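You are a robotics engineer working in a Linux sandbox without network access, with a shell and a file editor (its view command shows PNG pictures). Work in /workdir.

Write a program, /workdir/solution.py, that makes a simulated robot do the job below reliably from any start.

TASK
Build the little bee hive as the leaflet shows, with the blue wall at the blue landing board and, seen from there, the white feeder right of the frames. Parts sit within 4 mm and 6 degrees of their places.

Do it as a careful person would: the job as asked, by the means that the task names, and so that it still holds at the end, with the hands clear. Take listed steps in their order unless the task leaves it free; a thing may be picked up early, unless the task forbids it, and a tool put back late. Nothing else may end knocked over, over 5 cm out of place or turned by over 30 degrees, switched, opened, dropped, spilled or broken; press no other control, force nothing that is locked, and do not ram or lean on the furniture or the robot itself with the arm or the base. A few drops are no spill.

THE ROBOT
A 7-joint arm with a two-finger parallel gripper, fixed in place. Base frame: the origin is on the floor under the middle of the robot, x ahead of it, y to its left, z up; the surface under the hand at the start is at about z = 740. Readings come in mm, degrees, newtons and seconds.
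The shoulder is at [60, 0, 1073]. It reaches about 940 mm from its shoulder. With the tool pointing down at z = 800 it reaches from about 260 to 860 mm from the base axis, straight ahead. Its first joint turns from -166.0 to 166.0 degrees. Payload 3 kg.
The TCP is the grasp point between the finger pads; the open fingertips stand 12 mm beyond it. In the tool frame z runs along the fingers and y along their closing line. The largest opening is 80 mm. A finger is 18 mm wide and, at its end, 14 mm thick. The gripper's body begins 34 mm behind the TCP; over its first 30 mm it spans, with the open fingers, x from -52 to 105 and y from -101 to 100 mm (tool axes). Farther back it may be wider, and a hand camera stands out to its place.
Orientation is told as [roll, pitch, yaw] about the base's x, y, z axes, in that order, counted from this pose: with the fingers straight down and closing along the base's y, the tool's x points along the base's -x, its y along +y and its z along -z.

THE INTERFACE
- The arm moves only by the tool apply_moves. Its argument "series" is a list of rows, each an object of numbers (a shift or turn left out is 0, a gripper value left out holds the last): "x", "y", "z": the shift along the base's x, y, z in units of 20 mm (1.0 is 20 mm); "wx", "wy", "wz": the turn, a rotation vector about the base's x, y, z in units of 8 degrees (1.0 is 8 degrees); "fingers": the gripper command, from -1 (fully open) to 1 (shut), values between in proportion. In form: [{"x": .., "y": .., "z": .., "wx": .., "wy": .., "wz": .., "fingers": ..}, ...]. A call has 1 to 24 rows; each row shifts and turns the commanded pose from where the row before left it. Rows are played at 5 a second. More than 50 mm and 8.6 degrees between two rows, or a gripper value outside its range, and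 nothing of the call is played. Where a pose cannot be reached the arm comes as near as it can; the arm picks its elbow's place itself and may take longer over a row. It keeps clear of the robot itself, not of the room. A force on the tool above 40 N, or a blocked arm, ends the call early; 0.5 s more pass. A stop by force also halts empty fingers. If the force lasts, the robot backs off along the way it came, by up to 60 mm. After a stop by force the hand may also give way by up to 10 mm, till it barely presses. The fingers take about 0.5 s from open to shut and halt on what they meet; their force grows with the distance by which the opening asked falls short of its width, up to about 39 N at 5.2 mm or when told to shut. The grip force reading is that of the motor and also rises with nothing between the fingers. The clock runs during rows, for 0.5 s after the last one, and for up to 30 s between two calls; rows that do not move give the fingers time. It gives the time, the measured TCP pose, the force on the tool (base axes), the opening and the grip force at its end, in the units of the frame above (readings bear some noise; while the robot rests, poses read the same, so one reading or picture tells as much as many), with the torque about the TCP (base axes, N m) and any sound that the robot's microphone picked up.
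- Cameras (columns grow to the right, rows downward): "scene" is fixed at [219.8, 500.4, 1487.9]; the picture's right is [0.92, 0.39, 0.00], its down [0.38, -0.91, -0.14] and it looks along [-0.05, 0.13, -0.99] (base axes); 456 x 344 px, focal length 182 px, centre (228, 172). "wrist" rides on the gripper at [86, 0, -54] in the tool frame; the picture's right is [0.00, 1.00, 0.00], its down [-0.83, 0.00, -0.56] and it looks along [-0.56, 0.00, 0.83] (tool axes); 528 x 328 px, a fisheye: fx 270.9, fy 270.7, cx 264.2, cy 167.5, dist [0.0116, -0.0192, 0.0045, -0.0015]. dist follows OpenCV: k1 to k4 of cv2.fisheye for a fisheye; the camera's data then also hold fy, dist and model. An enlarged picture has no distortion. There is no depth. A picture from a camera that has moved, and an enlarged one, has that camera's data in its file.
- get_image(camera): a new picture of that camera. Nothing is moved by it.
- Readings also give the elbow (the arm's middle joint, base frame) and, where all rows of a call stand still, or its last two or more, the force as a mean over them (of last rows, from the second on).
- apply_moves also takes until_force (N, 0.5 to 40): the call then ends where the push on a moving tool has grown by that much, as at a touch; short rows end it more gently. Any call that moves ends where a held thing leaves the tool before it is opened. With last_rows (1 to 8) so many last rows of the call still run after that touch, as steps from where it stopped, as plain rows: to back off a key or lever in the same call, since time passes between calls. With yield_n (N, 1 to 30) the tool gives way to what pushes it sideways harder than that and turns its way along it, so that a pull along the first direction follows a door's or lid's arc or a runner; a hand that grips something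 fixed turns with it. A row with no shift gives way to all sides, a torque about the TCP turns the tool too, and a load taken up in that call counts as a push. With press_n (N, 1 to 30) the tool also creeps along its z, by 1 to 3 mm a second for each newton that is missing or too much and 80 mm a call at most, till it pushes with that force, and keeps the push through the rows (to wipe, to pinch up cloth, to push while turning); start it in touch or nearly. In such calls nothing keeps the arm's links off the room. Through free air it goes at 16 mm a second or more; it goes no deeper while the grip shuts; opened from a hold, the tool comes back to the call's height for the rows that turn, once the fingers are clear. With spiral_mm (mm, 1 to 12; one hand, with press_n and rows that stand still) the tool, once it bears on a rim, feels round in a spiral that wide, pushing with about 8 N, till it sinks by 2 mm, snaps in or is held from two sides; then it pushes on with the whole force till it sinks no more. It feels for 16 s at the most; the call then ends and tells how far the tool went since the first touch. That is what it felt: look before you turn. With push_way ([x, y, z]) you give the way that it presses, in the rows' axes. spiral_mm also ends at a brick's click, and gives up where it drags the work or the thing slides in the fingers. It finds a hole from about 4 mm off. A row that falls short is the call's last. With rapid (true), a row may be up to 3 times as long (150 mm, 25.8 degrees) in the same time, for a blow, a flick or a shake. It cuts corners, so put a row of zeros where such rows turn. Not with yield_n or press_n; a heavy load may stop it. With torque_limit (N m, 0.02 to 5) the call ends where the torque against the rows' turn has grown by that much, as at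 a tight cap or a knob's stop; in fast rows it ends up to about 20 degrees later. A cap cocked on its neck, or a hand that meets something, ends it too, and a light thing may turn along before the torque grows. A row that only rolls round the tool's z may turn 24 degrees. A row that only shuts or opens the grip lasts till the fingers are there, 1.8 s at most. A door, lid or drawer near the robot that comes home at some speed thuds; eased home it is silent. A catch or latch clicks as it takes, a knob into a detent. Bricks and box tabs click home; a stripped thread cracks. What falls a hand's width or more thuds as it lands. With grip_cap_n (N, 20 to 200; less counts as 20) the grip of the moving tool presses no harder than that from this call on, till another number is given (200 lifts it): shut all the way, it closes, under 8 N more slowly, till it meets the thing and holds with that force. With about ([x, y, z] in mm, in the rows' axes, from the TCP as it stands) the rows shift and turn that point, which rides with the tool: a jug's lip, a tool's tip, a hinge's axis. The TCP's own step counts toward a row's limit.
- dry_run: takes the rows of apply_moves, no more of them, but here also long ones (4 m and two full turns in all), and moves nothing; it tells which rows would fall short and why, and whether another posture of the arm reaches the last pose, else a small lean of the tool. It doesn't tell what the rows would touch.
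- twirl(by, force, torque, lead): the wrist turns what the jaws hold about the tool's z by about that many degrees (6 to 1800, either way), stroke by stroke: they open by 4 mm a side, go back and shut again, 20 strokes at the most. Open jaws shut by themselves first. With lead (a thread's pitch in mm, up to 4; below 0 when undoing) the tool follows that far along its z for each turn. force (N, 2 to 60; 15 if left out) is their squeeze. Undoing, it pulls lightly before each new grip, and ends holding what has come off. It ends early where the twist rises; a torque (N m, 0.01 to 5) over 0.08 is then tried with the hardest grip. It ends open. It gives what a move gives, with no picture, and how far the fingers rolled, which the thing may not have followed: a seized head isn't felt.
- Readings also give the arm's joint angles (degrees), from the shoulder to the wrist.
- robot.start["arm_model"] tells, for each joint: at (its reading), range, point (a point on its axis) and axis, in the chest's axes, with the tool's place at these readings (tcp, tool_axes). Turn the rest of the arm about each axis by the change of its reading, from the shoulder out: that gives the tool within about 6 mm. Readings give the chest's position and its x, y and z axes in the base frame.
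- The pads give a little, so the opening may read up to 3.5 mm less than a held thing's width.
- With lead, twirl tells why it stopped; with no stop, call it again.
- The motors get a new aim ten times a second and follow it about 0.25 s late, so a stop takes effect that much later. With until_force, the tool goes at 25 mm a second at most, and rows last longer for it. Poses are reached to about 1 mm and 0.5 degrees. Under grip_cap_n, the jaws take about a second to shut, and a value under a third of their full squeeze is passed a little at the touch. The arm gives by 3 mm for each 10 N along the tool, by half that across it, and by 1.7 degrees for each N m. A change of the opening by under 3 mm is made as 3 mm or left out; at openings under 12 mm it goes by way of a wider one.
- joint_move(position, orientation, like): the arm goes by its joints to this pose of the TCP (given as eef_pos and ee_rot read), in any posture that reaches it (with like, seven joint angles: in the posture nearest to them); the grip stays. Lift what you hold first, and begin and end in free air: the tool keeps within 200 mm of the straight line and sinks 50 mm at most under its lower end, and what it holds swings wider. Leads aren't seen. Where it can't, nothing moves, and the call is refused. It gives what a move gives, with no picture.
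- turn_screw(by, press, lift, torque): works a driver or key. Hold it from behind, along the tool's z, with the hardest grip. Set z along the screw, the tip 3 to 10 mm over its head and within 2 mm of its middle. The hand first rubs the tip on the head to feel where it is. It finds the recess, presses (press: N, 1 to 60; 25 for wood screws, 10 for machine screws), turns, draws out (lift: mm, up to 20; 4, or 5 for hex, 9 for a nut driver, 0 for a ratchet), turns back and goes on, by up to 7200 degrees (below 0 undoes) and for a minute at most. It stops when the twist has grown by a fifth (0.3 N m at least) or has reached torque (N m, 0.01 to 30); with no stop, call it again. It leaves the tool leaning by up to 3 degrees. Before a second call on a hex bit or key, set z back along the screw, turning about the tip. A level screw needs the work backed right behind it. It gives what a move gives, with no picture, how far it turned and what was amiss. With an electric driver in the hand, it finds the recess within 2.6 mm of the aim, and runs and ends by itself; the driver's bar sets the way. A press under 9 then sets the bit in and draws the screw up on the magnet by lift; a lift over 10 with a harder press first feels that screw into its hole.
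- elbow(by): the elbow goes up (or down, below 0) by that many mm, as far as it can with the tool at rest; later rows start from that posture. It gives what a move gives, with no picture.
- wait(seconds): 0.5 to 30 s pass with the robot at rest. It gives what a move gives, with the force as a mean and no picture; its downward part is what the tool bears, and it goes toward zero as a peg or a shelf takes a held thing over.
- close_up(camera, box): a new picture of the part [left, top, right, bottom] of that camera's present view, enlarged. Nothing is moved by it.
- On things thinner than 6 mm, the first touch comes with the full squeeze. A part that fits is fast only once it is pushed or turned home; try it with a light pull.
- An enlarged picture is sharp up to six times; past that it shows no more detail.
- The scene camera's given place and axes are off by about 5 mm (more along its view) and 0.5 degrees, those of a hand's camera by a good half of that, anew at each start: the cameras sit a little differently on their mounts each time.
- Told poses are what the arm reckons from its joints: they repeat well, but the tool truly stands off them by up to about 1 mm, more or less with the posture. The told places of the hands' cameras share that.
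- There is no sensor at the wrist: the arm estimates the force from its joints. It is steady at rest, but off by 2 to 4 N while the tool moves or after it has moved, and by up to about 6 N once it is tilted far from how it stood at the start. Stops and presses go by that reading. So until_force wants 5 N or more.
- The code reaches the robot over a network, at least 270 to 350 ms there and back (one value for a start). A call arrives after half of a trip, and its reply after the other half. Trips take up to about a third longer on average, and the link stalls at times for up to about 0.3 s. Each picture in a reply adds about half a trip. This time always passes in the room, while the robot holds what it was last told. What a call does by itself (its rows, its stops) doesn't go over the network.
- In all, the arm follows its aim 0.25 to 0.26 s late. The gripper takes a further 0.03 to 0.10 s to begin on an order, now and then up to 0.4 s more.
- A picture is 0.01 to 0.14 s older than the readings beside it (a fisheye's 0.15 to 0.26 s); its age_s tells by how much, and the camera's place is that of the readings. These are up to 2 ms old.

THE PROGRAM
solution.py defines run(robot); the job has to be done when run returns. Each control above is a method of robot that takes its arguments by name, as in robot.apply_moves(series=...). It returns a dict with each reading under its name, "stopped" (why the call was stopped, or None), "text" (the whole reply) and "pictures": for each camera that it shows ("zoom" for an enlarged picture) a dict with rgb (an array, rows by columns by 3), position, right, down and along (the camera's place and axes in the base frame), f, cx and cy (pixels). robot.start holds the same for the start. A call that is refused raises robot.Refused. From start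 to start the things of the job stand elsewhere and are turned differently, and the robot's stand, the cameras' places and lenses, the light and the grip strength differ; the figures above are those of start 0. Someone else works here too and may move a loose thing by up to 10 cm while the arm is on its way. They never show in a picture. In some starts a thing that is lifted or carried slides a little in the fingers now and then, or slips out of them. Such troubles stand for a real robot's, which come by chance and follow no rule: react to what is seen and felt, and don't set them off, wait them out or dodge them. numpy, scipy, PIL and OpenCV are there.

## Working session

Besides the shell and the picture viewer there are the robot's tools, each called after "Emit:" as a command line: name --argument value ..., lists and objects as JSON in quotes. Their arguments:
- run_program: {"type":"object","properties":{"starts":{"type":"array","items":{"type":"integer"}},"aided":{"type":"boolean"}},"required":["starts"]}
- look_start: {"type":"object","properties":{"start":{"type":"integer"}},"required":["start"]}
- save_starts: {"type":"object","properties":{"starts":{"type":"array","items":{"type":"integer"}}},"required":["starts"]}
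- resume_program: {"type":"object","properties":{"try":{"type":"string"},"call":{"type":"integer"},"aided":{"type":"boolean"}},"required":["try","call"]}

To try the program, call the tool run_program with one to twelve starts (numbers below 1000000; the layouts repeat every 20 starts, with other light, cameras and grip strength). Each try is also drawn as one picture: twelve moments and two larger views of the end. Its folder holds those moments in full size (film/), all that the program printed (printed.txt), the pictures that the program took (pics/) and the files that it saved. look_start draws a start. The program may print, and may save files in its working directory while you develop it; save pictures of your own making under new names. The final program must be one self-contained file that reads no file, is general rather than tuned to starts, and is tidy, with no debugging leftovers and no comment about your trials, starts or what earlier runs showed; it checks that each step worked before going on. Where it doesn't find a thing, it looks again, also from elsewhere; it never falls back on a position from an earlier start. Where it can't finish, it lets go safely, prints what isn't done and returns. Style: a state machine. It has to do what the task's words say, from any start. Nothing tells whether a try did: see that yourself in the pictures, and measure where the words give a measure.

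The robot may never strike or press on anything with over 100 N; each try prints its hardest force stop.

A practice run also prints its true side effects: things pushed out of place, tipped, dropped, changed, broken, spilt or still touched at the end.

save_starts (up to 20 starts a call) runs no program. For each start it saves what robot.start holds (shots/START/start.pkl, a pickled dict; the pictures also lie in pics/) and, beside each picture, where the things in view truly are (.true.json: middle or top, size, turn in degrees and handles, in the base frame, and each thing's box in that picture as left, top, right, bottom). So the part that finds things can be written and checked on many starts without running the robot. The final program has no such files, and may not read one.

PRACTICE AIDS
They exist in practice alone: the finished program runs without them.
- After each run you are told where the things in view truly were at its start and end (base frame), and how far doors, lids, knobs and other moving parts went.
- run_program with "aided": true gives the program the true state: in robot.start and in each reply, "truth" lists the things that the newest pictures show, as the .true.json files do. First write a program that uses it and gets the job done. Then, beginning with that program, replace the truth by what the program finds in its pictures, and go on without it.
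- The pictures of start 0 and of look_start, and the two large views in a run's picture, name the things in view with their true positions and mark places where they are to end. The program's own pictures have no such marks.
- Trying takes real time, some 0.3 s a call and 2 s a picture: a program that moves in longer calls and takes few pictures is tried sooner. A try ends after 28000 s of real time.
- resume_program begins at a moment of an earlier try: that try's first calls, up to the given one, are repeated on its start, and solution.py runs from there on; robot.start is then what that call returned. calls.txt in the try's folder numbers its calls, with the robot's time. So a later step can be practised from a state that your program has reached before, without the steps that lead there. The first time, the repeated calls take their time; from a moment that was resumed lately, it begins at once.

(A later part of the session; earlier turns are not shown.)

```bash
cd /workdir && cat dev.py kin.py e3.py mont.py show.py survey2.py && python3 survey2.py && cat shots/1/pics/000_scene.true.json | head -c 2500
```

```text
import numpy as np, cv2, time, pickle
from scipy.spatial.transform import Rotation as Rot
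R0=np.diag([-1.,1,-1])
def rpy2R(rpy): return Rot.from_euler('xyz',rpy,degrees=True).as_matrix()@R0
def R2rpy(R): return Rot.from_matrix(R@R0).as_euler('xyz',degrees=True)
def ori(yaw,pitch=0,roll=0): return rpy2R([roll,pitch,yaw])
CAM_P=np.array([86.,0,-54]); CAM_A=np.array([-0.5629,0,0.8265])
class Arm:
    def __init__(s,robot):
        s.r=robot; s.last=robot.start; s.f=-1; s.log=[]
    @property
    def p(s): return np.array(s.last['eef_pos'],float)
    @property
    def R(s): return rpy2R(s.last['ee_rot'])
    def play(s,rows,**k):
        t=time.time()
        s.last=s.r.apply_moves(series=rows,**k)
        return s.last
    def rows(s,p,R,step=40,rstep=8,rv=None):
        d=np.array(p,float)-s.p
        w=Rot.from_matrix(R@s.R.T).as_rotvec(degrees=True) if rv is None else np.array(rv,float)
        n=max(1,int(np.ceil(max(np.linalg.norm(d)/step,np.linalg.norm(w)/rstep))))
        return [dict(x=d[0]/n/20,y=d[1]/n/20,z=d[2]/n/20,wx=w[0]/n/8,wy=w[1]/n/8,wz=w[2]/n/8) for i in range(n)]
    def go(s,p,R=None,step=40,rstep=8,rest=0,**k):
        R=s.R if R is None else R
        rows=s.rows(p,R,step,rstep)+[dict(x=0)]*rest
        for i in range(0,len(rows),24):
            s.play(rows[i:i+24],**k)
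            if s.last['stopped']: break
        return s.last
    def grip(s,gap,**k):
        return s.play([dict(fingers=float(np.clip(1-gap/40,-1,1)))],**k)
    def view(s,target,dist,yaw,pitch=0,**k):
        R=ori(yaw,pitch)
        p=np.array(target,float)-R@CAM_A*dist-R@CAM_P
        return p,R
    def shot(s,name,box=None,cam='wrist'):
        r=s.r.get_image(camera=cam) if box is None else s.r.close_up(camera=cam,box=box)
        pic=dict(list(r['pictures'].values())[0]); pic['name']=name; pic['eef_pos']=s.last['eef_pos']; pic['ee_rot']=s.last['ee_rot']; pic['q']=s.last['joint angles']; pic['gap']=s.last['finger_gap']
        s.log.append(pic); return pic
    def save(s,name='log.pkl'): pickle.dump(s.log,open(name,'wb'))
def zbox(k,c=(264,164)): return [c[0]-264/k,c[1]-164/k,c[0]+264/k,c[1]+164/k]
import numpy as np
from scipy.spatial.transform import Rotation as Rot
class Kin:
    def __init__(s,start):
        m=start['arm_model']; c=np.array(start['chest position'],float)
        s.q0=np.array(m['at']); s.lim=np.array(m['range']); s.pt=np.array(m['point'])+c
        s.ax=np.array(m['axis']); s.ax/=np.linalg.norm(s.ax,axis=1)[:,None]
        s.tcp=np.array(m['tcp'])+c; s.R=Rot.from_matrix(np.array(m['tool_axes']).T).as_matrix()
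    def fk(s,q):
        R=np.eye(3); t=np.zeros(3); P=[];A=[]
        for i in range(7):
            p=R@s.pt[i]+t; a=R@s.ax[i]; P.append(p); A.append(a)
            T=Rot.from_rotvec(a*np.radians(q[i]-s.q0[i])).as_matrix()
            R=T@R; t=T@(t-p)+p
        return R@s.tcp+t,R@s.R,np.array(P),np.array(A)
    def ik(s,p,R,q,w3=0.3):
        q=np.array(q,float)
        for it in range(100):
            pp,RR,P,A=s.fk(q)
            e=np.r_[(p-pp)/300,Rot.from_matrix(R@RR.T).as_rotvec()]
            J=np.r_[np.cross(A,pp-P).T/300,A.T]
            Ji=J.T@np.linalg.inv(J@J.T+1e-4*np.eye(6))
            n=np.zeros(7); n[2]=-np.radians(q[2])*w3
            dq=Ji@e+(np.eye(7)-Ji@J)@n
            dq*=min(1,0.3/max(abs(dq).max(),1e-9))
            q=np.clip(q+np.degrees(dq),s.lim[:,0],s.lim[:,1])
            if abs(dq).max()<1e-4: break
        return q,np.linalg.norm(e)*300
    def seed(s,p,yaw):
        az=np.degrees(np.arctan2(p[1],p[0]-60))
        return [az,0,0,125,0,55,(az-yaw+45+180)%360-180-45]
def run(robot):
    a=Arm(robot); k=Kin(robot.start)
    def brief(tag): 
        l=a.last; print(tag,l['eef_pos'],l['ee_rot'],'F',l['ft_force'],'gap',l['finger_gap'],l['finger_force'],l['stopped'] and l['stopped'][:50])
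    def jm(p,R,yaw,seed=None):
        q,e=k.ik(np.array(p,float),R,k.seed(p,yaw) if seed is None else seed)
        try:
            a.last=robot.joint_move(position=list(map(float,p)),orientation=list(map(float,R2rpy(R))),like=list(map(float,q)))
        except robot.Refused as ex:
            print('refused',ex,np.round(q),e); return False
        return True
    sc=robot.start['pictures']['scene']
    def sshot(name,P,k_):
        d=np.array(P)-sc['position']; z=d@sc['along']; u=sc['cx']+sc['f']*d@sc['right']/z; v=sc['cy']+sc['f']*d@sc['down']/z
        a.shot(name,[max(0,u-228/k_),max(0,v-172/k_),min(456,u+228/k_),min(344,v+172/k_)],'scene')
    def fine(p,R):
        for i in range(2): a.go(p,R,rest=1)
    parts=[('post',[593,-270,860],0,44,75,5),('end',[284,-20,842],90,30,60,3),('blue',[422,-20,838],90,30,60,2.2),('frame',[553,-10,835],0,34,45,2.5),('feeder',[553,-104,835],0,38,45,2.5),
           ('plug',[325,-134,761],-90,50,10,6),('crown',[368,-622.5,760],-87,60,10,2),('roof',[579.5,-628.5,825],-87.7,44,50,1.7)]
    for name,p,yaw,gap,ln,kk in parts:
        p=np.array(p,float); R=ori(yaw)
        if name=='plug': continue
        jm([p[0],p[1],1020],R,yaw); a.grip(gap); a.go(p+[0,0,30],R); fine(p+[0,0,30],R); a.go(p,R,step=10,until_force=12); fine(p,R); brief(name+' at')
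        a.grip(0); brief('gripped'); a.go(p+[0,0,25],R,step=5); brief('up'); a.go([p[0],p[1],1020],R,rest=3); brief('high')
        a.shot(name+' inhand',[164,70,364,270])
        P=np.array([400,-400,1090.])
        Rs=Rot.from_euler('z',-90,degrees=True).as_matrix()@Rot.from_euler('y',-80,degrees=True).as_matrix()@ori(90)
        if name in('roof','crown'):
            P=np.array([400,-370,1070.]); Rs=Rot.from_euler('z',-110,degrees=True).as_matrix()@Rot.from_euler('y',-110,degrees=True).as_matrix()@ori(90)
        jm([400,-300,1080],ori(0),0)
        if jm(P,Rs,0,[-20,-10,0,120,100,100,-45]):
            brief('show'); sshot(name,a.p+Rs[:,2]*ln,kk); 
            if name not in('roof','crown'): sshot(name,a.p+Rs[:,2]*(ln+35),4 if name!='post' else 6)
            else: sshot(name,a.p+Rs[:,2]*ln+Rs[:,0]*90+Rs[:,1]*50,4)
        jm([400,-300,1080],ori(0),0)
        jm([p[0],p[1],1020],R,yaw); a.go(p+[0,0,40],R); fine(p+[0,0,40],R); a.go(p-[0,0,1],R,step=4,until_force=8); brief('back'); a.grip(gap); a.go([p[0],p[1],1020],R)
    p=np.array([325,-134,761.]); R=ori(-90)
    jm([325,-160,1000],R,-90)
    for yaw,pitch in((-90,-10),(-90,20),(-135,-10),(-179,-10)):
        pp,R=a.view([325,-134,755],260,yaw,pitch); jm(pp,R,yaw); a.shot('plug',zbox(6))
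    a.save()
import sys, cv2, numpy as np
def mont(files,out,cols=3,scale=1.0):
    ims=[cv2.imread(f) if isinstance(f,str) else f for f in files]
    ims=[cv2.resize(i,None,fx=scale,fy=scale,interpolation=cv2.INTER_CUBIC) for i in ims]
    h=max(i.shape[0] for i in ims); w=max(i.shape[1] for i in ims)
    rows=(len(ims)+cols-1)//cols
    M=np.zeros((rows*h,cols*w,3),np.uint8)
    for k,i in enumerate(ims):
        M[k//cols*h:k//cols*h+i.shape[0],k%cols*w:k%cols*w+i.shape[1]]=i
    cv2.imwrite(out,M)
if __name__=='__main__':
    mont(sys.argv[4:],sys.argv[1],int(sys.argv[2]),float(sys.argv[3]))
import sys,pickle,cv2,numpy as np
from mont import mont
L=pickle.load(open(sys.argv[1],'rb'))
idx=eval(sys.argv[2]); cols=int(sys.argv[3]); sc=float(sys.argv[4])
ims=[]
for i in idx:
    if i>=len(L): break
    im=np.ascontiguousarray(L[i]['rgb'][:,:,::-1]); cv2.putText(im,f"{i} {L[i]['name']}",(4,14),0,0.5,(0,255,255),1); ims.append(im)
mont(ims,sys.argv[5] if len(sys.argv)>5 else 'pics/m.png',cols,sc)
import pickle, json, numpy as np
for s in range(20):
    t=json.load(open(f'shots/{s}/pics/000_scene.true.json'))['things']+json.load(open(f'shots/{s}/pics/000_wrist.true.json'))['things']
    seen=set(); out={}
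    for th in t:
        k=(th['name'],tuple(th['centre']))
        if k in seen: continue
        seen.add(k)
        out.setdefault(th['name'],[]).append((int(th['centre'][0]),int(th['centre'][1]),int(th['yaw'])))
    print(s,' | '.join(f"{k.split()[-2] if k.split()[-1] in('wall','board') else k.split()[-1]} {' '.join(str(x).replace(' ','') for x in v)}" for k,v in out.items()))
0 floor (274,540,91) | post (210,693,0) (270,693,90) (330,693,0) (390,693,90) | end (20,384,0) (20,430,0) | notched (20,476,0) | entrance (20,522,0) | frame (-84,653,0) (-37,653,0) (10,653,0) (57,653,0) | feeder (104,653,0) | block (432,463,56) | crown (607,436,-4)
1 floor (415,-302,-88) | post (593,-210,-90) (593,-270,0) (593,-330,-90) (593,-390,0) | end (284,-20,-90) (330,-20,-90) | notched (376,-20,-90) | entrance (422,-20,-90) | frame (553,84,-90) (553,37,-90) (553,-10,-90) (553,-57,-90) | feeder (553,-104,-90) | block (268,-378,-131) | crown (368,-623,-87)
2 floor (365,520,-5) | post (260,693,0) (320,693,90) (380,693,0) (440,693,90) | end (70,384,0) (70,430,0) | notched (70,476,0) | entrance (70,522,0) | frame (-34,653,0) (13,653,0) (60,653,0) (107,653,0) | feeder (154,653,0) | block (188,421,-65) | crown (692,484,-12)
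3 floor (444,-332,-87) | post (593,-260,-90) (593,-320,0) (593,-380,-90) (593,-440,0) | end (284,-70,-90) (330,-70,-90) | notched (376,-70,-90) | entrance (422,-70,-90) | frame (553,34,-90) (553,-13,-90) (553,-60,-90) (553,-107,-90) | feeder (553,-154,-90) | block (262,-294,85) | crown (387,-628,-102)
4 floor (438,-400,-90) | post (593,-310,-90) (593,-370,0) (593,-430,-90) (593,-490,0) | end (284,-120,-90) (330,-120,-90) | notched (376,-120,-90) | entrance (422,-120,-90) | frame (553,-16,-90) (553,-63,-90) (553,-110,-90) (553,-157,-90) | feeder (553,-204,-90) | block (308,-242,82) | crown (343,-697,-100)
5 floor (354,455,-2) | post (260,643,0) (320,643,90) (380,643,0) (440,643,90) | end (70,334,0) (70,380,0) | notched (70,426,0) | entrance (70,472,0) | frame (-34,603,0) (13,603,0) (60,603,0) (107,603,0) | feeder (214,689,-180) | block (282,314,-3) | crown (670,395,-1)
6 floor (475,446,-49) | post (532,589,-45) (575,547,45) (617,504,-45) (660,462,45) | end (179,505,-45) (212,537,-45) | notched (244,570,-45) | entrance (277,603,-45) | frame (296,769,-45) (329,736,-45) (362,702,-45) (396,669,-45) | feeder (429,636,-45) | block (277,418,32) | crown (648,102,-46)
7 floor (558,363,-48) | post (603,518,-45) (646,476,45) (688,433,-45) (730,391,45) | end (250,434,-45) (283,467,-45) | notched (315,499,-45) | entrance (348,532,-45) | frame (367,698,-45) (400,665,-45) (433,631,-45) (467,598,-45) | feeder (500,565,-45) | block (407,261,-106) | crown (771,27,110)
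8 floor (418,-354,-93) | post (593,-260,-90) (593,-320,0) (593,-380,-90) (593,-440,0) | end (284,-70,-90) (330,-70,-90) | notched (376,-70,-90) | entrance (422,-70,-90) | frame (553,34,-90) (553,-13,-90) (553,-60,-90) (553,-107,-90) | feeder (553,-154,-90) | block (294,-184,-49) | crown (362,-641,91)
9 floor (439,-352,95) | post (593,-260,-90) (593,-320,0) (593,-380,-90) (593,-440,0) | end (284,-70,-90) (330,-70,-90) | notched (376,-70,-90) | entrance (422,-70,-90) | frame (553,34,-90) (553,-13,-90) (553,-60,-90) (553,-107,-90) | feeder (553,-154,-90) | block (276,-279,169) | crown (320,-623,-80)
10 floor (338,458,-4) | post (260,643,0) (320,643,90) (380,643,0) (440,643,90) | end (70,334,0) (70,380,0) | notched (70,426,0) | entrance (70,472,0) | frame (-34,603,0) (13,603,0) (60,603,0) (107,603,0) | feeder (154,603,0) | block (518,384,145) | crown (726,371,-176)
11 floor (628,204,-45) | post (674,377,-45) (716,334,45) (759,292,-45) (801,250,45) | end (321,293,-45) (354,325,-45) | notched (386,358,-45) | entrance (419,390,-45) | frame (438,556,-45) (471,523,-45) (504,490,-45) (537,457,-45) | feeder (571,424,-45) | block (400,199,162) | crown (754,-47,-39)
12 floor (327,606,0) | post (210,743,0) (270,743,90) (330,743,0) (390,743,90) | end (20,434,0) (20,480,0) | notched (20,526,0) | entrance (20,572,0) | frame (-84,703,0) (-37,703,0) (10,703,0) (57,703,0) | feeder (104,703,0) | block (331,450,2) | crown (598,470,4)
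13 floor (453,-438,-89) | post (593,-360,-90) (593,-420,0) (593,-480,-90) (593,-540,0) | end (284,-170,-90) (330,-170,-90) | notched (376,-170,-90) | entrance (422,-170,-90) | frame (553,-66,-90) (553,-113,-90) (553,-160,-90) (553,-207,-90) | feeder (553,-254,-90) | block (297,-272,17) | crown (332,-755,-90)
14 floor (288,535,2) | post (210,693,0) (270,693,90) (330,693,0) (390,693,90) | end (20,384,0) (20,430,0) | notched (20,476,0) | entrance (20,522,0) | frame (-84,653,0) (-37,653,0) (10,653,0) (57,653,0) | feeder (104,653,0) | block (140,372,-100) | crown (586,436,0)
15 floor (435,-418,-93) | post (593,-310,-90) (593,-370,0) (593,-430,-90) (593,-490,0) | end (284,-120,-90) (330,-120,-90) | notched (376,-120,-90) | entrance (422,-120,-90) | frame (553,-16,-90) (553,-63,-90) (553,-110,-90) (553,-157,-90) | feeder (675,-203,-176) | block (236,-257,86) | crown (359,-702,-80)
16 floor (357,532,-2) | post (260,693,0) (320,693,90) (380,693,0) (440,693,90) | end (70,384,0) (70,430,0) | notched (70,476,0) | entrance (70,522,0) | frame (-34,653,0) (13,653,0) (60,653,0) (107,653,0) | feeder (154,653,0) | block (169,384,76) | crown (692,449,3)
17 floor (558,265,-45) | post (603,448,-45) (645,405,45) (688,363,-45) (730,321,45) | end (250,364,-45) (283,396,-45) | notched (315,429,-45) | entrance (348,461,-45) | frame (367,627,-45) (400,594,-45) (433,561,-45) (466,528,-45) | feeder (500,494,-45) | block (344,302,3) | crown (686,27,-44)
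18 floor (330,551,-3) | post (260,693,0) (320,693,90) (380,693,0) (440,693,90) | end (70,384,0) (70,430,0) | notched (70,476,0) | entrance (70,522,0) | frame (-34,653,0) (13,653,0) (60,653,0) (107,653,0) | feeder (154,653,0) | block (498,452,30) | crown (676,423,0)
19 floor (333,470,91) | post (210,643,0) (270,643,90) (330,643,0) (390,643,90) | end (20,334,0) (20,380,0) | notched (20,426,0) | entrance (20,472,0) | frame (-84,603,0) (-37,603,0) (10,603,0) (57,603,0) | feeder (104,603,0) | block (139,368,156) | crown (587,378,-7)
{"time_s": 0.0, "things": [{"name": "hive floor board", "centre": [415.0, -302.0, 752.0], "size": [236.0, 198.0, 24.0], "yaw": -88.0, "tilt": 0, "foot_top_z": [740.0, 764.0], "box": [165, 145, 233, 204]}, {"name": "corner post", "centre": [593.0, -210.0, 807.0], "size": [26.0, 26.0, 123.0], "yaw": -90.0, "tilt": 0, "foot_top_z": [746.0, 869.0], "box": [206, 119, 216, 141]}, {"name": "corner post", "centre": [593.0, -270.0, 807.0], "size": [26.0, 26.0, 123.0], "yaw": 0.0, "tilt": 0, "foot_top_z": [746.0, 869.0], "box": [216, 125, 224, 146]}, {"name": "corner post", "centre": [593.0, -330.0, 807.0], "size": [26.0, 26.0, 123.0], "yaw": -90.0, "tilt": 0, "foot_top_z": [746.0, 869.0], "box": [226, 131, 234, 152]}, {"name": "corner post", "centre": [593.0, -390.0, 807.0], "size": [26.0, 26.0, 123.0], "yaw": 0.0, "tilt": 0, "foot_top_z": [746.0, 869.0], "box": [236, 138, 245, 159]}, {"name": "end wall", "centre": [284.0, -20.0, 798.0], "size": [119.0, 9.0, 105.0], "yaw": -90.0, "tilt": 0, "foot_top_z": [746.0, 851.0], "box": [122, 136, 148, 164]}, {"name": "end wall", "centre": [330.0, -20.0, 798.0], "size": [119.0, 9.0, 105.0], "yaw": -90.0, "tilt": 0, "foot_top_z": [746.0, 851.0], "box": [131, 130, 156, 158]}, {"name": "notched wall", "centre": [376.0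, -20.0, 798.0], "size": [187.0, 9.0, 105.0], "yaw": -90.0, "tilt": 0, "foot_top_z": [746.0, 851.0], "box": [136, 122, 168, 156]}, {"name": "entrance wall", "centre": [422.0, -20.0, 798.0], "size": [187.0, 9.0, 105.0], "yaw": -90.0, "tilt": 0, "foot_top_z": [746.0, 851.0], "box": [144, 117, 176, 150]}, {"name": "comb frame", "centre": [553.0, 84.0, 796.0], "size": [20.0, 152.0, 92.0], "yaw": -90.0, "tilt": 0, "foot_top_z": [750.0, 841.0], "box": [153, 99, 179, 125]}, {"name": "comb frame", "centre": [553.0, 37.0, 796.0], "size": [20.0, 152.0, 92.0], "yaw": -90.0, "tilt": 0, "foot_top_z": [750.0, 841.0], "box": [159, 102, 184, 129]}, {"name": "comb frame", "centre": [553.0, -10.0, 796.0], "size": [20.0, 152.0, 92.0], "yaw": -90.0, "tilt": 0, "foot_top_z": [750.0, 841.0], "box": [164, 106, 190, 133]}, {"name": "comb frame", "centre": [553.0, -57.0, 796.0], "size": [20.0, 152.0, 92.0], "yaw": -90.0, "tilt": 0, "foot_top_z": [750.0, 841.0], "box": [170, 109, 196, 137]}, {"name": "syrup feeder", "centre": [553.0, -104.0, 798.0], "size": [26.0, 152.0, 88.0], "yaw": -90.0, "tilt": 0, "foot_top_z": [754.0, 841.0], "box": [176, 113, 202, 140]}, {"name": "entrance block", "centre": [268.0, -378.0, 752.0], "size": [56.0, 23.0
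```

View /workdir/start0/pics/000_scene.png

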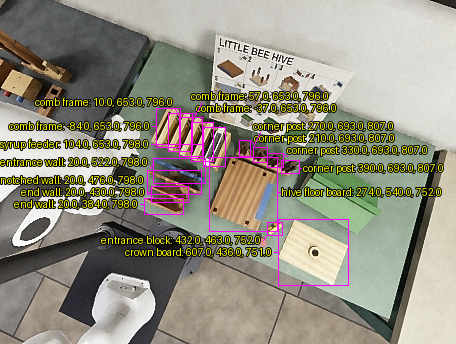

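```bash
cd /workdir && ls pics runs/006_start1 runs/004_start1 runs/003_start0 | head -150; cat t4.py t5.py t6.py
```

```text
pics:
m.png
m2.png
m3.png
scenes0.png
scenes1.png
wrists0.png
wrists1.png

runs/003_start0:
calls.txt
film
film.png
pics
printed.txt
solution.py

runs/004_start1:
calls.txt
film
film.png
log.pkl
pics
printed.txt
solution.py

runs/006_start1:
calls.txt
film
film.png
log.pkl
pics
printed.txt
solution.py
from tools import *
L=pickle.load(open('runs/006_start1/log.pkl','rb'))
M=mount([2.0,0.1,4.9,0.17,-0.03,0.17]); V=[View(l,M) for l in L]
def tool(l): return pose(*l['eef_pos'],l['ee_rot'][2],l['ee_rot'][1],l['ee_rot'][0])
for l in L: print(l['name'],end=',')
def face(i,off,x0,x1,z0,z1,res,lab):
    v=View(L[i]); T=tool(L[i]); s=np.sign(apply(inv(T),v.eye)[1])
    return og(v,T@pose(0,s*off,0,0,0,90),x0,x1,z0,z1,res,10,lab)
ims=[L[i]['rgb'][:,:,::-1] for i in (0,6,9,12)]
ims+=[face(2,6.5,-26,26,-130,-78,0.1,'tenon'),face(8,4.5,-105,105,-110,20,0.4,'blue'),face(11,10,-90,90,-100,20,0.35,'frame'),face(14,13,-90,90,-100,20,0.35,'feeder')]
mont(ims,'pics/m.png',4,0.9)
A=[];
for i in (19,20,21,22):
    v=V[i]; r=v.rgb.astype(float); m=(r[...,0]>1.8*r[...,1])&(r[...,0]>150)
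    ys,xs=np.nonzero(m); print(i,m.sum(),xs.min(),xs.max(),ys.min(),ys.max())
    if i>19: A.append((v,((xs.min()+xs.max())/2,(ys.min()+ys.max())/2)))
print(tri(A))
from tools import *
import time
st=pickle.load(open('shots/1/start.pkl','rb')); K=Kinematics(st)
for name,p,yaws,pitch in [('end',(284,-20),(90,-90),0),('end2',(330,-20),(90,-90),0),('end',(20,334),(0,180),0),('blk',(268,-378),(-41,139,49,-131),35),('roof',(579,-628),(-88,92),0),('roof',(579,-628),(-88,92),-20),('post',(801,250),(-45,45,135,-135),0),('crown',(332,-755),(0,90,180,-90),0)]:
    for yaw in yaws:
        t=time.time()
        z=760 if name in('blk','crown') else 825 if name=='roof' else 842
        path=[pose(*p,zz,yaw,pitch) for zz in (z+130,z+65,z)]
        f=K.postures(path)
        print(name,p,yaw,pitch,round(time.time()-t,2),[(round(c,2),q[0].round().astype(int).tolist(),q[-1].round().astype(int).tolist()) for c,q in f[:2]])
for s in range(0,20,4):
    st=pickle.load(open(f'shots/{s}/start.pkl','rb')); K=Kinematics(st); v=View(st['pictures']['wrist']); print((inv(K.hand)@v.told)[:3].round(3).ravel())
from tools import *
from scipy.optimize import least_squares
L=pickle.load(open('runs/004_start1/log.pkl','rb'))
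def tool(l): return pose(*l['eef_pos'],l['ee_rot'][2],l['ee_rot'][1],l['ee_rot'][0])
st=pickle.load(open('shots/1/start.pkl','rb')); K=Kinematics(st)
A=np.array([(inv(tool(l))@View(l).told)[:3,3] for l in L]); print(A.mean(0),A.std(0))
E=np.array([K.forward(np.array(l['q']))[0][:3,3]-l['eef_pos'] for l in L]); print(E.mean(0),E.std(0))
rng=np.random.default_rng(0)
def allsol(T):
    out=[]
    for i in range(60):
        q0=rng.uniform(K.low+5,K.high-5)
        def r(q):
            U=K.forward(q)[0]; return np.r_[(U[:3,3]-T[:3,3])/5,turn_between(U,T),0.02*K.strain(q)]
        s=least_squares(r,q0,bounds=(K.low,K.high),max_nfev=60)
        if np.abs(s.fun[:6]).max()<0.05: out.append((round(K.cost(s.x),2),s.x.round().astype(int).tolist(),K.forward(s.x)[1][3].round().tolist()))
    return sorted(out)
for z in (842,900,980):
    for yaw in (90,):
        print(z,yaw)
        for o in allsol(pose(284,-20,z,yaw))[:12:2]: print('  ',o)
```

```bash
cd /workdir && python3 -c "
import pickle
for r in ('004_start1','006_start1'):
    L=pickle.load(open(f'runs/{r}/log.pkl','rb'))
    print(r,[(i,l['name']) for i,l in enumerate(L)])
"; python3 show.py runs/004_start1/log.pkl "range(0,12)" 4 0.9 pics/m.png; python3 show.py runs/006_start1/log.pkl "range(0,24)" 6 0.6 pics/m2.png; cat e1.py
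```

```text
004_start1 [(0, 'floor_top'), (1, 'floor_top'), (2, 'floor_obl'), (3, 'floor_obl'), (4, 'post1_top'), (5, 'post1_top'), (6, 'post2_top'), (7, 'post3_top'), (8, 'post4_top'), (9, 'post_side'), (10, 'post_side'), (11, 'walls_top'), (12, 'walls_top'), (13, 'walls_side'), (14, 'walls_side'), (15, 'frames_top'), (16, 'frames_top'), (17, 'frames_side'), (18, 'frames_side'), (19, 'frames_side2'), (20, 'frames_side2'), (21, 'block_top'), (22, 'block_top'), (23, 'block_s1'), (24, 'block_s2'), (25, 'block_s3'), (26, 'block_s4'), (27, 'crown_top'), (28, 'crown_top'), (29, 'crown_top'), (30, 'crown_side'), (31, 'crown_side'), (32, 'roof_top'), (33, 'roof_side'), (34, 'roof_side'), (35, 'roof_end'), (36, 'roof_end')]
006_start1 [(0, 'post inhand'), (1, 'post'), (2, 'post'), (3, 'end inhand'), (4, 'end'), (5, 'end'), (6, 'blue inhand'), (7, 'blue'), (8, 'blue'), (9, 'frame inhand'), (10, 'frame'), (11, 'frame'), (12, 'feeder inhand'), (13, 'feeder'), (14, 'feeder'), (15, 'crown inhand'), (16, 'roof inhand'), (17, 'roof'), (18, 'roof'), (19, 'plug'), (20, 'plug'), (21, 'plug'), (22, 'plug')]
def run(robot):
    a=Arm(robot)
    t=time.time()
    r=a.go(a.p+[0,-100,50]); print(time.time()-t, r['text'], r.keys(), r.get('pictures',{}).keys())
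    r=a.play([dict(x=0)]); print(r['text'])
    r=a.play([dict(x=0.05)]); print(r['text'])
    r=robot.get_image(camera='wrist'); print(r['text'],r.keys())
    r=robot.close_up(camera='wrist',box=[200,100,300,200]); print(r['text'],r.keys(),{k:(v.shape if k=='rgb' else v) for k,v in r['pictures']['zoom'].items()})
    r=robot.close_up(camera='wrist',box=[0,0,528,328]); print(r['text'],r.keys(),{k:(v.shape if k=='rgb' else v) for k,v in r['pictures']['zoom'].items()})
    r=robot.close_up(camera='wrist',box=[50,200,210,328]); print(r['text'],r.keys(),{k:(v.shape if k=='rgb' else v) for k,v in r['pictures']['zoom'].items()})
    r=robot.dry_run(series=[dict(x=30)]); print(r)
    r=robot.dry_run(series=[dict(wz=10),dict(wz=10),dict(wz=10)]); print(r)
    def look(name,tg,dist,yaw,pitch,zs):
        p,R=a.view(tg,dist,yaw,pitch)
        a.go([a.p[0],a.p[1],max(a.p[2],p[2],1000)]); a.go([p[0],p[1],a.p[2]],R); a.go(p,R,rest=2)
        print(name,np.round(a.p-p,2),a.last['ee_rot'],a.last['joint angles'],a.last['ft_force'])
        for k in zs: a.shot(name,None if k==1 else zbox(k))
    look('floor_top',[415,-302,764],330,0,34,[1,1.5])
    look('floor_obl',[415,-302,764],330,-90,0,[1,2])
    look('post1_top',[593,-210,869],200,0,30,[1,6])
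    look('post2_top',[593,-270,869],200,0,30,[6])
    look('post3_top',[593,-330,869],200,0,30,[6])
    look('post4_top',[593,-390,869],200,0,30,[6])
    look('post_side',[593,-300,800],300,0,-15,[1,2])
    look('walls_top',[353,-20,851],250,0,34,[1,1.8])
    look('walls_side',[400,-20,800],350,180,-10,[1,2])
    look('frames_top',[553,-10,841],260,0,34,[1,1.4])
    look('frames_side',[553,-10,800],330,0,0,[1,1.8])
    look('frames_side2',[553,-100,800],330,90,0,[1,1.8])
    look('block_top',[268,-378,752],200,-41,34,[1,4])
    look('block_s1',[268,-378,752],200,-41,0,[4])
    look('block_s2',[268,-378,752],200,-131,0,[4])
    look('block_s3',[268,-378,752],200,49,0,[4])
    look('block_s4',[268,-378,752],200,139,0,[4])
    look('crown_top',[368,-623,751],300,0,34,[1,1.6,6])
    look('crown_side',[368,-623,751],250,-60,-10,[1,5])
    look('roof_top',[560,-600,790],350,-45,34,[1])
    look('roof_side',[560,-600,790],350,0,-10,[1,1.6])
    look('roof_end',[560,-500,790],330,-90,-10,[1,2])
    a.save()
```

View /workdir/pics/m.png

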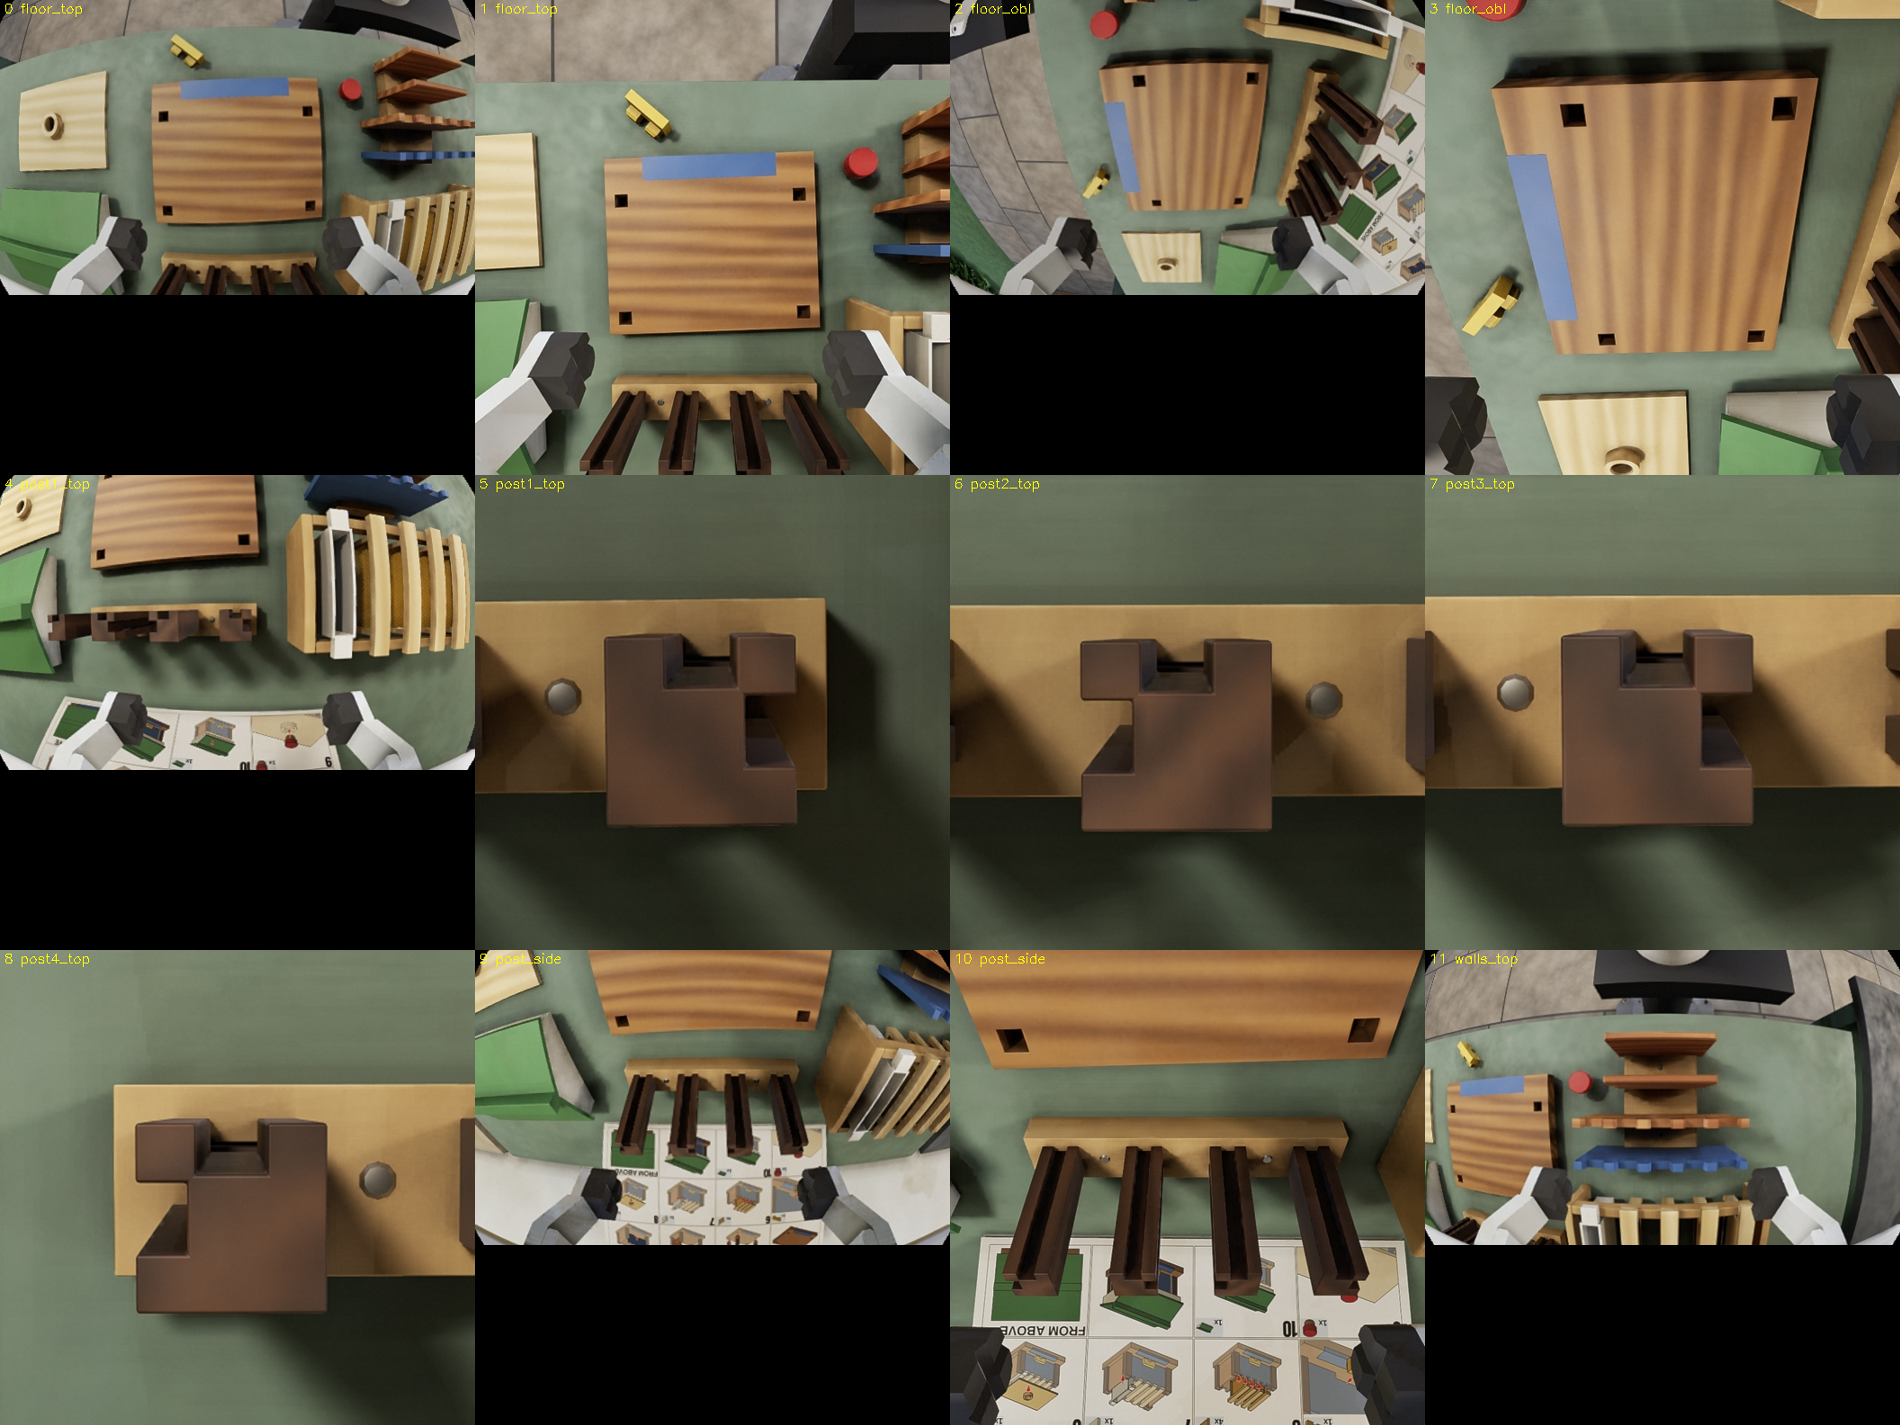

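View /workdir/pics/m2.png

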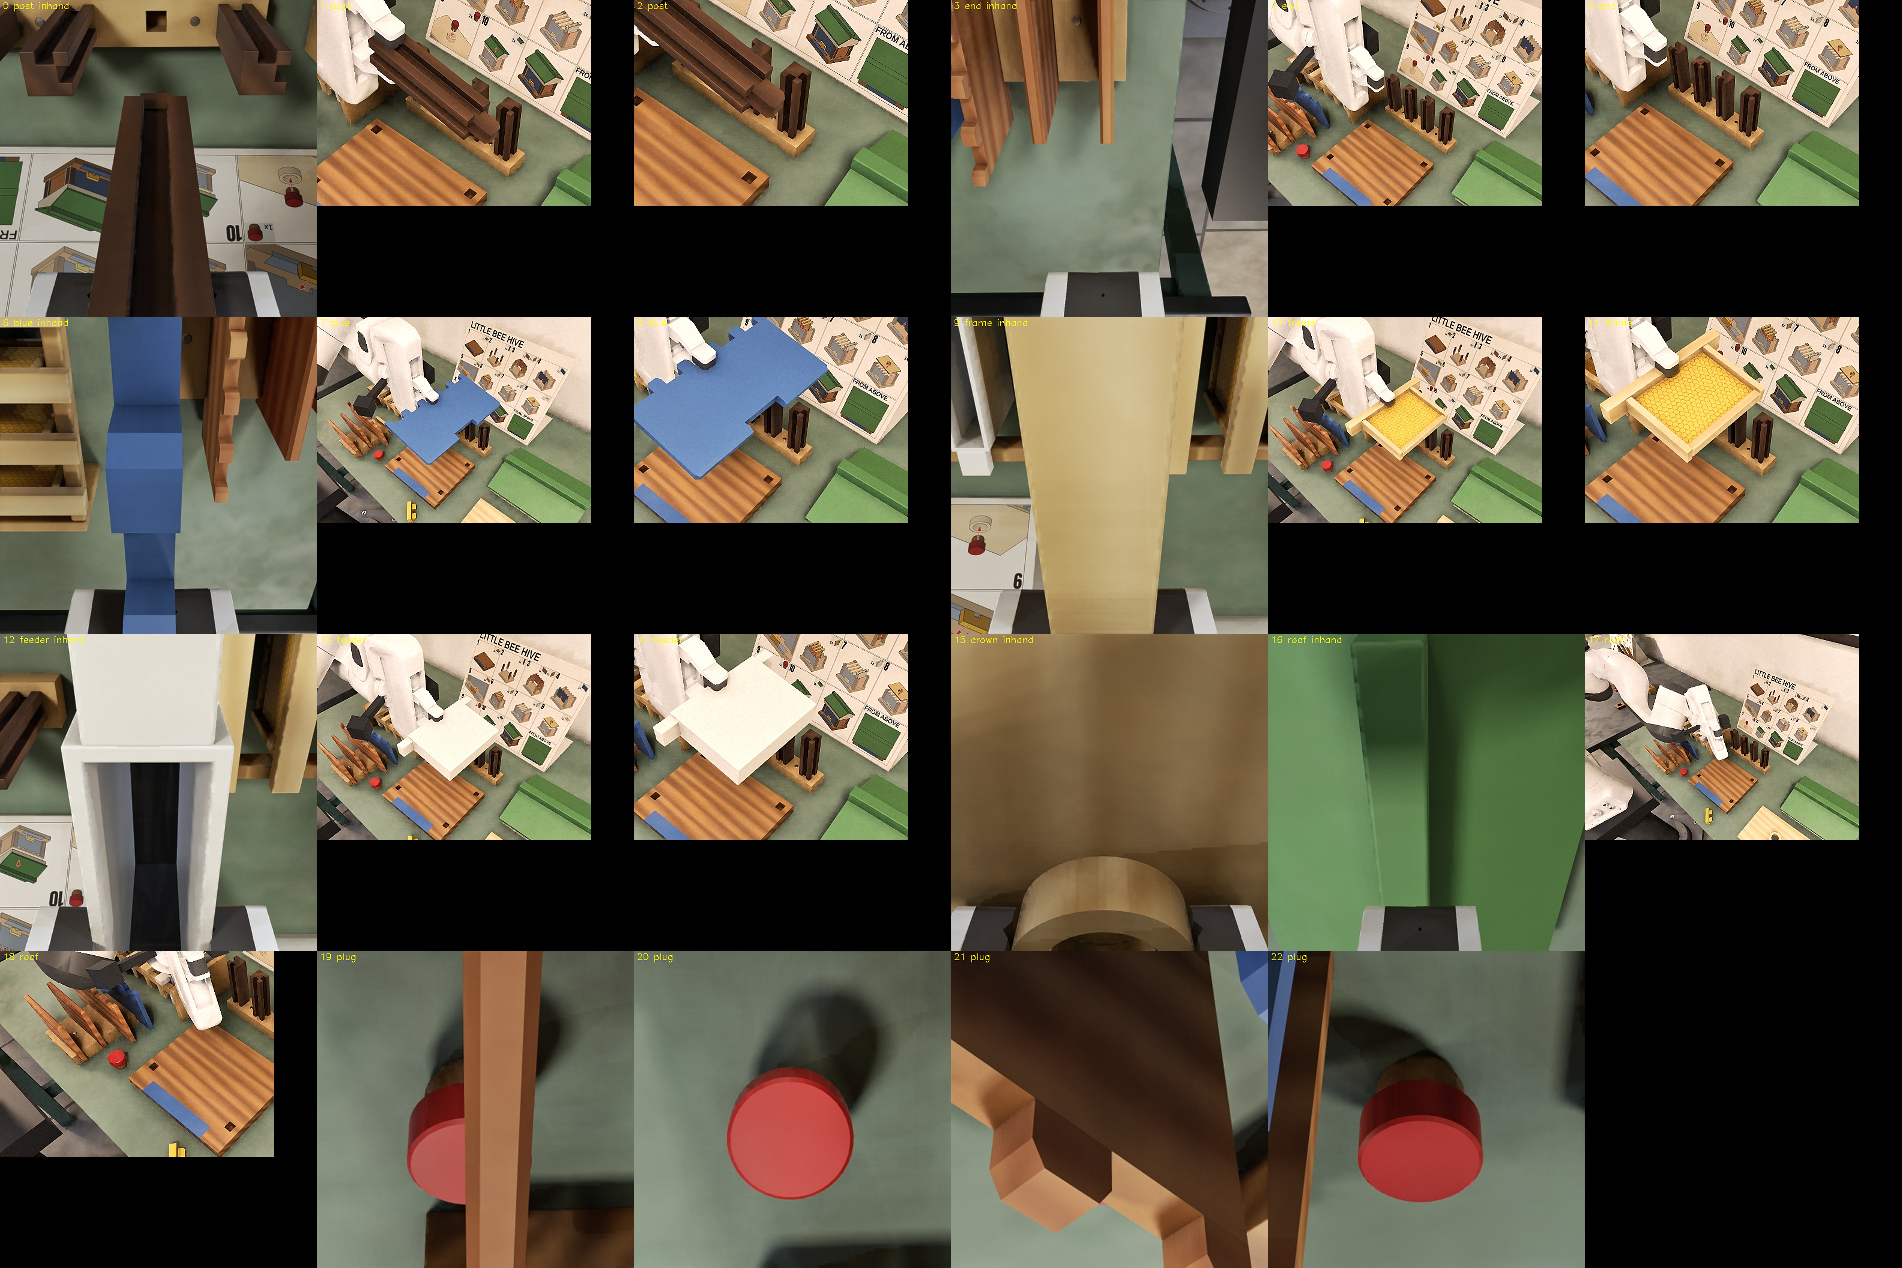

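```bash
cd /workdir && python3 -c "
import pickle,json,numpy as np
st=pickle.load(open('shots/1/start.pkl','rb'))
print(st.keys()); print(st['arm_model']); print(st['text'][:1500])
print({k:(v if k!='rgb' else v.shape) for k,v in st['pictures']['wrist'].items()})
for s in range(20):
    st=pickle.load(open(f'shots/{s}/start.pkl','rb'))
    t=json.load(open(f'shots/{s}/pics/000_scene.true.json'))['things']
    print(s,st['eef_pos'],st['ee_rot'],st['chest position'],[x['foot_top_z'] for x in t if 'floor' in x['name']],round(st['pictures']['wrist']['f'],1),np.round(st['pictures']['scene']['position']),round(st['pictures']['scene']['f']))
"
```

```text
dict_keys(['stopped', 'text', 't', 'eef_pos', 'ee_rot', 'ft_force', 'torque', 'finger_gap', 'finger_force', 'joint angles', 'elbow', 'chest position', 'chest axes', 'pictures', 'arm_model'])
{'at': [7.01, -7.97, 0.47, 130.8, 0.05, 57.2, 7.45], 'range': [[-164.0, 164.0], [-99.0, 99.0], [-164.0, 164.0], [6.0, 174.0], [-164.0, 164.0], [-33.0, 179.0], [-209.0, 119.0]], 'point': [[60.0, 0.0, 0.0], [60.0, 0.0, 0.0], [16.5, -5.3, 313.0], [97.5, 5.3, 324.4], [461.8, 52.9, 185.5], [461.8, 52.9, 185.5], [549.0, 64.3, 78.5]], 'axis': [[0.0, 0.0, 1.0], [-0.122, 0.9925, 0.0], [-0.1375, -0.0169, 0.9904], [-0.1301, 0.9915, -0.0011], [0.8332, 0.1087, -0.5422], [-0.1296, 0.9916, -0.0004], [-0.0006, -0.0005, -1.0]], 'slides': [False, False, False, False, False, False, False], 'tcp': [549.0, 64.2, -21.5], 'tool_axes': [[-1.0, 0.0001, 0.0006], [0.0001, 1.0, -0.0005], [-0.0006, -0.0005, -1.0]]}
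t: 0.0
eef_pos: [548.8, 64.2, 1051.4]
ee_rot: [0.0, 0.0, 0.0]
ft_force: [0.0, 0.0, 0.0]
torque: [0.0, 0.0, 0.0]
finger_gap: 80.0
finger_force: 0.0
joint angles: [7.0, -8.0, 0.5, 130.8, 0.1, 57.2, 7.5]
elbow: [98.1, 4.9, 1397.0]
chest position: [0.2, 0.0, 1073.1]
chest axes: [[1.0, -0.0002, 0.0], [0.0002, 1.0, 0.0], [0.0, 0.0, 1.0]]
{'position': array([ 462.7,   64. , 1106.5]), 'right': array([1.1e-03, 1.0e+00, 5.0e-04]), 'down': array([ 0.8268, -0.0012,  0.5624]), 'along': array([ 5.624e-01, -1.000e-04, -8.268e-01]), 'f': 270.9, 'cx': 264.2, 'cy': 167.5, 'fy': 270.7, 'dist': array([ 0.0116, -0.0192,  0.0045, -0.0015]), 'model': 'fisheye', 'age_s': 0.224, 'rgb': (328, 528, 3)}
0 [-34.2, 461.6, 1045.2] [0.1, 0.0, -0.1] [-0.2, 0.1, 1073.1] [[740.0, 764.0]] 270.9 [ 220.  500. 1488.] 182
1 [548.8, 64.2, 1051.4] [0.0, 0.0, 0.0] [0.2, 0.0, 1073.1] [[740.0, 764.0]] 270.9 [ 222. -649. 1328.] 153
2 [-91.9, 378.8, 1045.6] [0.1, 0.0, -0.1] [-0.0, 0.2, 1073.0] [[740.0, 764.0]] 270.9 [ 220.  502. 1488.] 153
3 [112.8, -447.6, 1003.2] [0.0, 0.0, -0.2] [0.2, 0.2, 1072.8] [[740.0, 764.0]] 270.9 [ 220. -499. 1328.] 172
4 [507.2, -68.3, 1010.3] [0.0, 0.0, 0.0] [0.1, -0.1, 1073.1] [[740.0, 764.0]] 270.9 [ 221. -648. 1329.] 207
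5 [-4.8, 487.6, 988.5] [-0.1, 0.0, -0.1] [-0.3, 0.1, 1072.9] [[740.0, 764.0]] 270.9 [ 399.  500. 1328.] 156
6 [439.5, 162.2, 1044.6] [0.0, 0.1, -0.1] [0.1, -0.1, 1073.1] [[740.0, 764.0]] 270.9 [  52.  501. 1489.] 195
7 [372.5, 417.7, 1063.2] [0.0, 0.0, 0.0] [-0.1, 0.0, 1072.9] [[740.0, 764.0]] 270.9 [ 399. -648. 1489.] 202
8 [202.6, -413.2, 1086.4] [0.1, 0.0, 0.0] [0.1, 0.1, 1072.9] [[740.0, 764.0]] 270.9 [ 220. -648. 1328.] 174
9 [226.4, -350.1, 999.4] [0.0, 0.1, 0.1] [0.1, 0.0, 1073.1] [[740.0, 764.0]] 270.9 [ 399. -500. 1488.] 158
10 [21.9, 467.6, 1049.2] [-0.1, 0.1, 0.0] [0.0, -0.0, 1073.1] [[740.0, 764.0]] 270.9 [ 398. -498. 1489.] 174
11 [377.3, 413.5, 1000.8] [0.0, 0.1, -0.1] [-0.2, -0.0, 1073.1] [[740.0, 764.0]] 270.9 [ 399. -647. 1490.] 153
12 [163.6, 341.0, 1004.1] [0.0, 0.0, 0.2] [0.0, 0.1, 1072.9] [[740.0, 764.0]] 270.9 [ 400.  500. 1488.] 179
13 [97.8, -372.9, 1026.8] [0.1, 0.0, -0.1] [0.1, 0.1, 1073.0] [[740.0, 764.0]] 270.9 [ 220. -649. 1488.] 177
14 [376.7, 305.9, 1055.0] [0.0, 0.0, -0.1] [0.0, 0.1, 1073.0] [[740.0, 764.0]] 270.9 [ 220.  500. 1488.] 232
15 [555.5, -49.8, 1060.1] [-0.1, 0.0, 0.0] [-0.1, -0.0, 1073.1] [[740.0, 764.0]] 270.9 [ 221. -498. 1328.] 156
16 [43.9, 440.7, 1046.7] [0.0, -0.3, 0.1] [0.0, 0.0, 1073.2] [[740.0, 764.0]] 270.9 [ 219.  500. 1328.] 153
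17 [210.3, 490.8, 1053.2] [0.1, 0.0, 0.0] [0.1, -0.0, 1072.9] [[740.0, 764.0]] 270.9 [ 220. -647. 1329.] 185
18 [50.2, 428.6, 1082.1] [0.0, 0.0, 0.0] [0.0, -0.1, 1073.1] [[740.0, 764.0]] 270.9 [ 220.  500. 1488.] 220
19 [267.5, 464.8, 1085.4] [0.0, 0.0, 0.0] [0.1, 0.1, 1073.1] [[740.0, 764.0]] 270.9 [  51.  500. 1328.] 153
```

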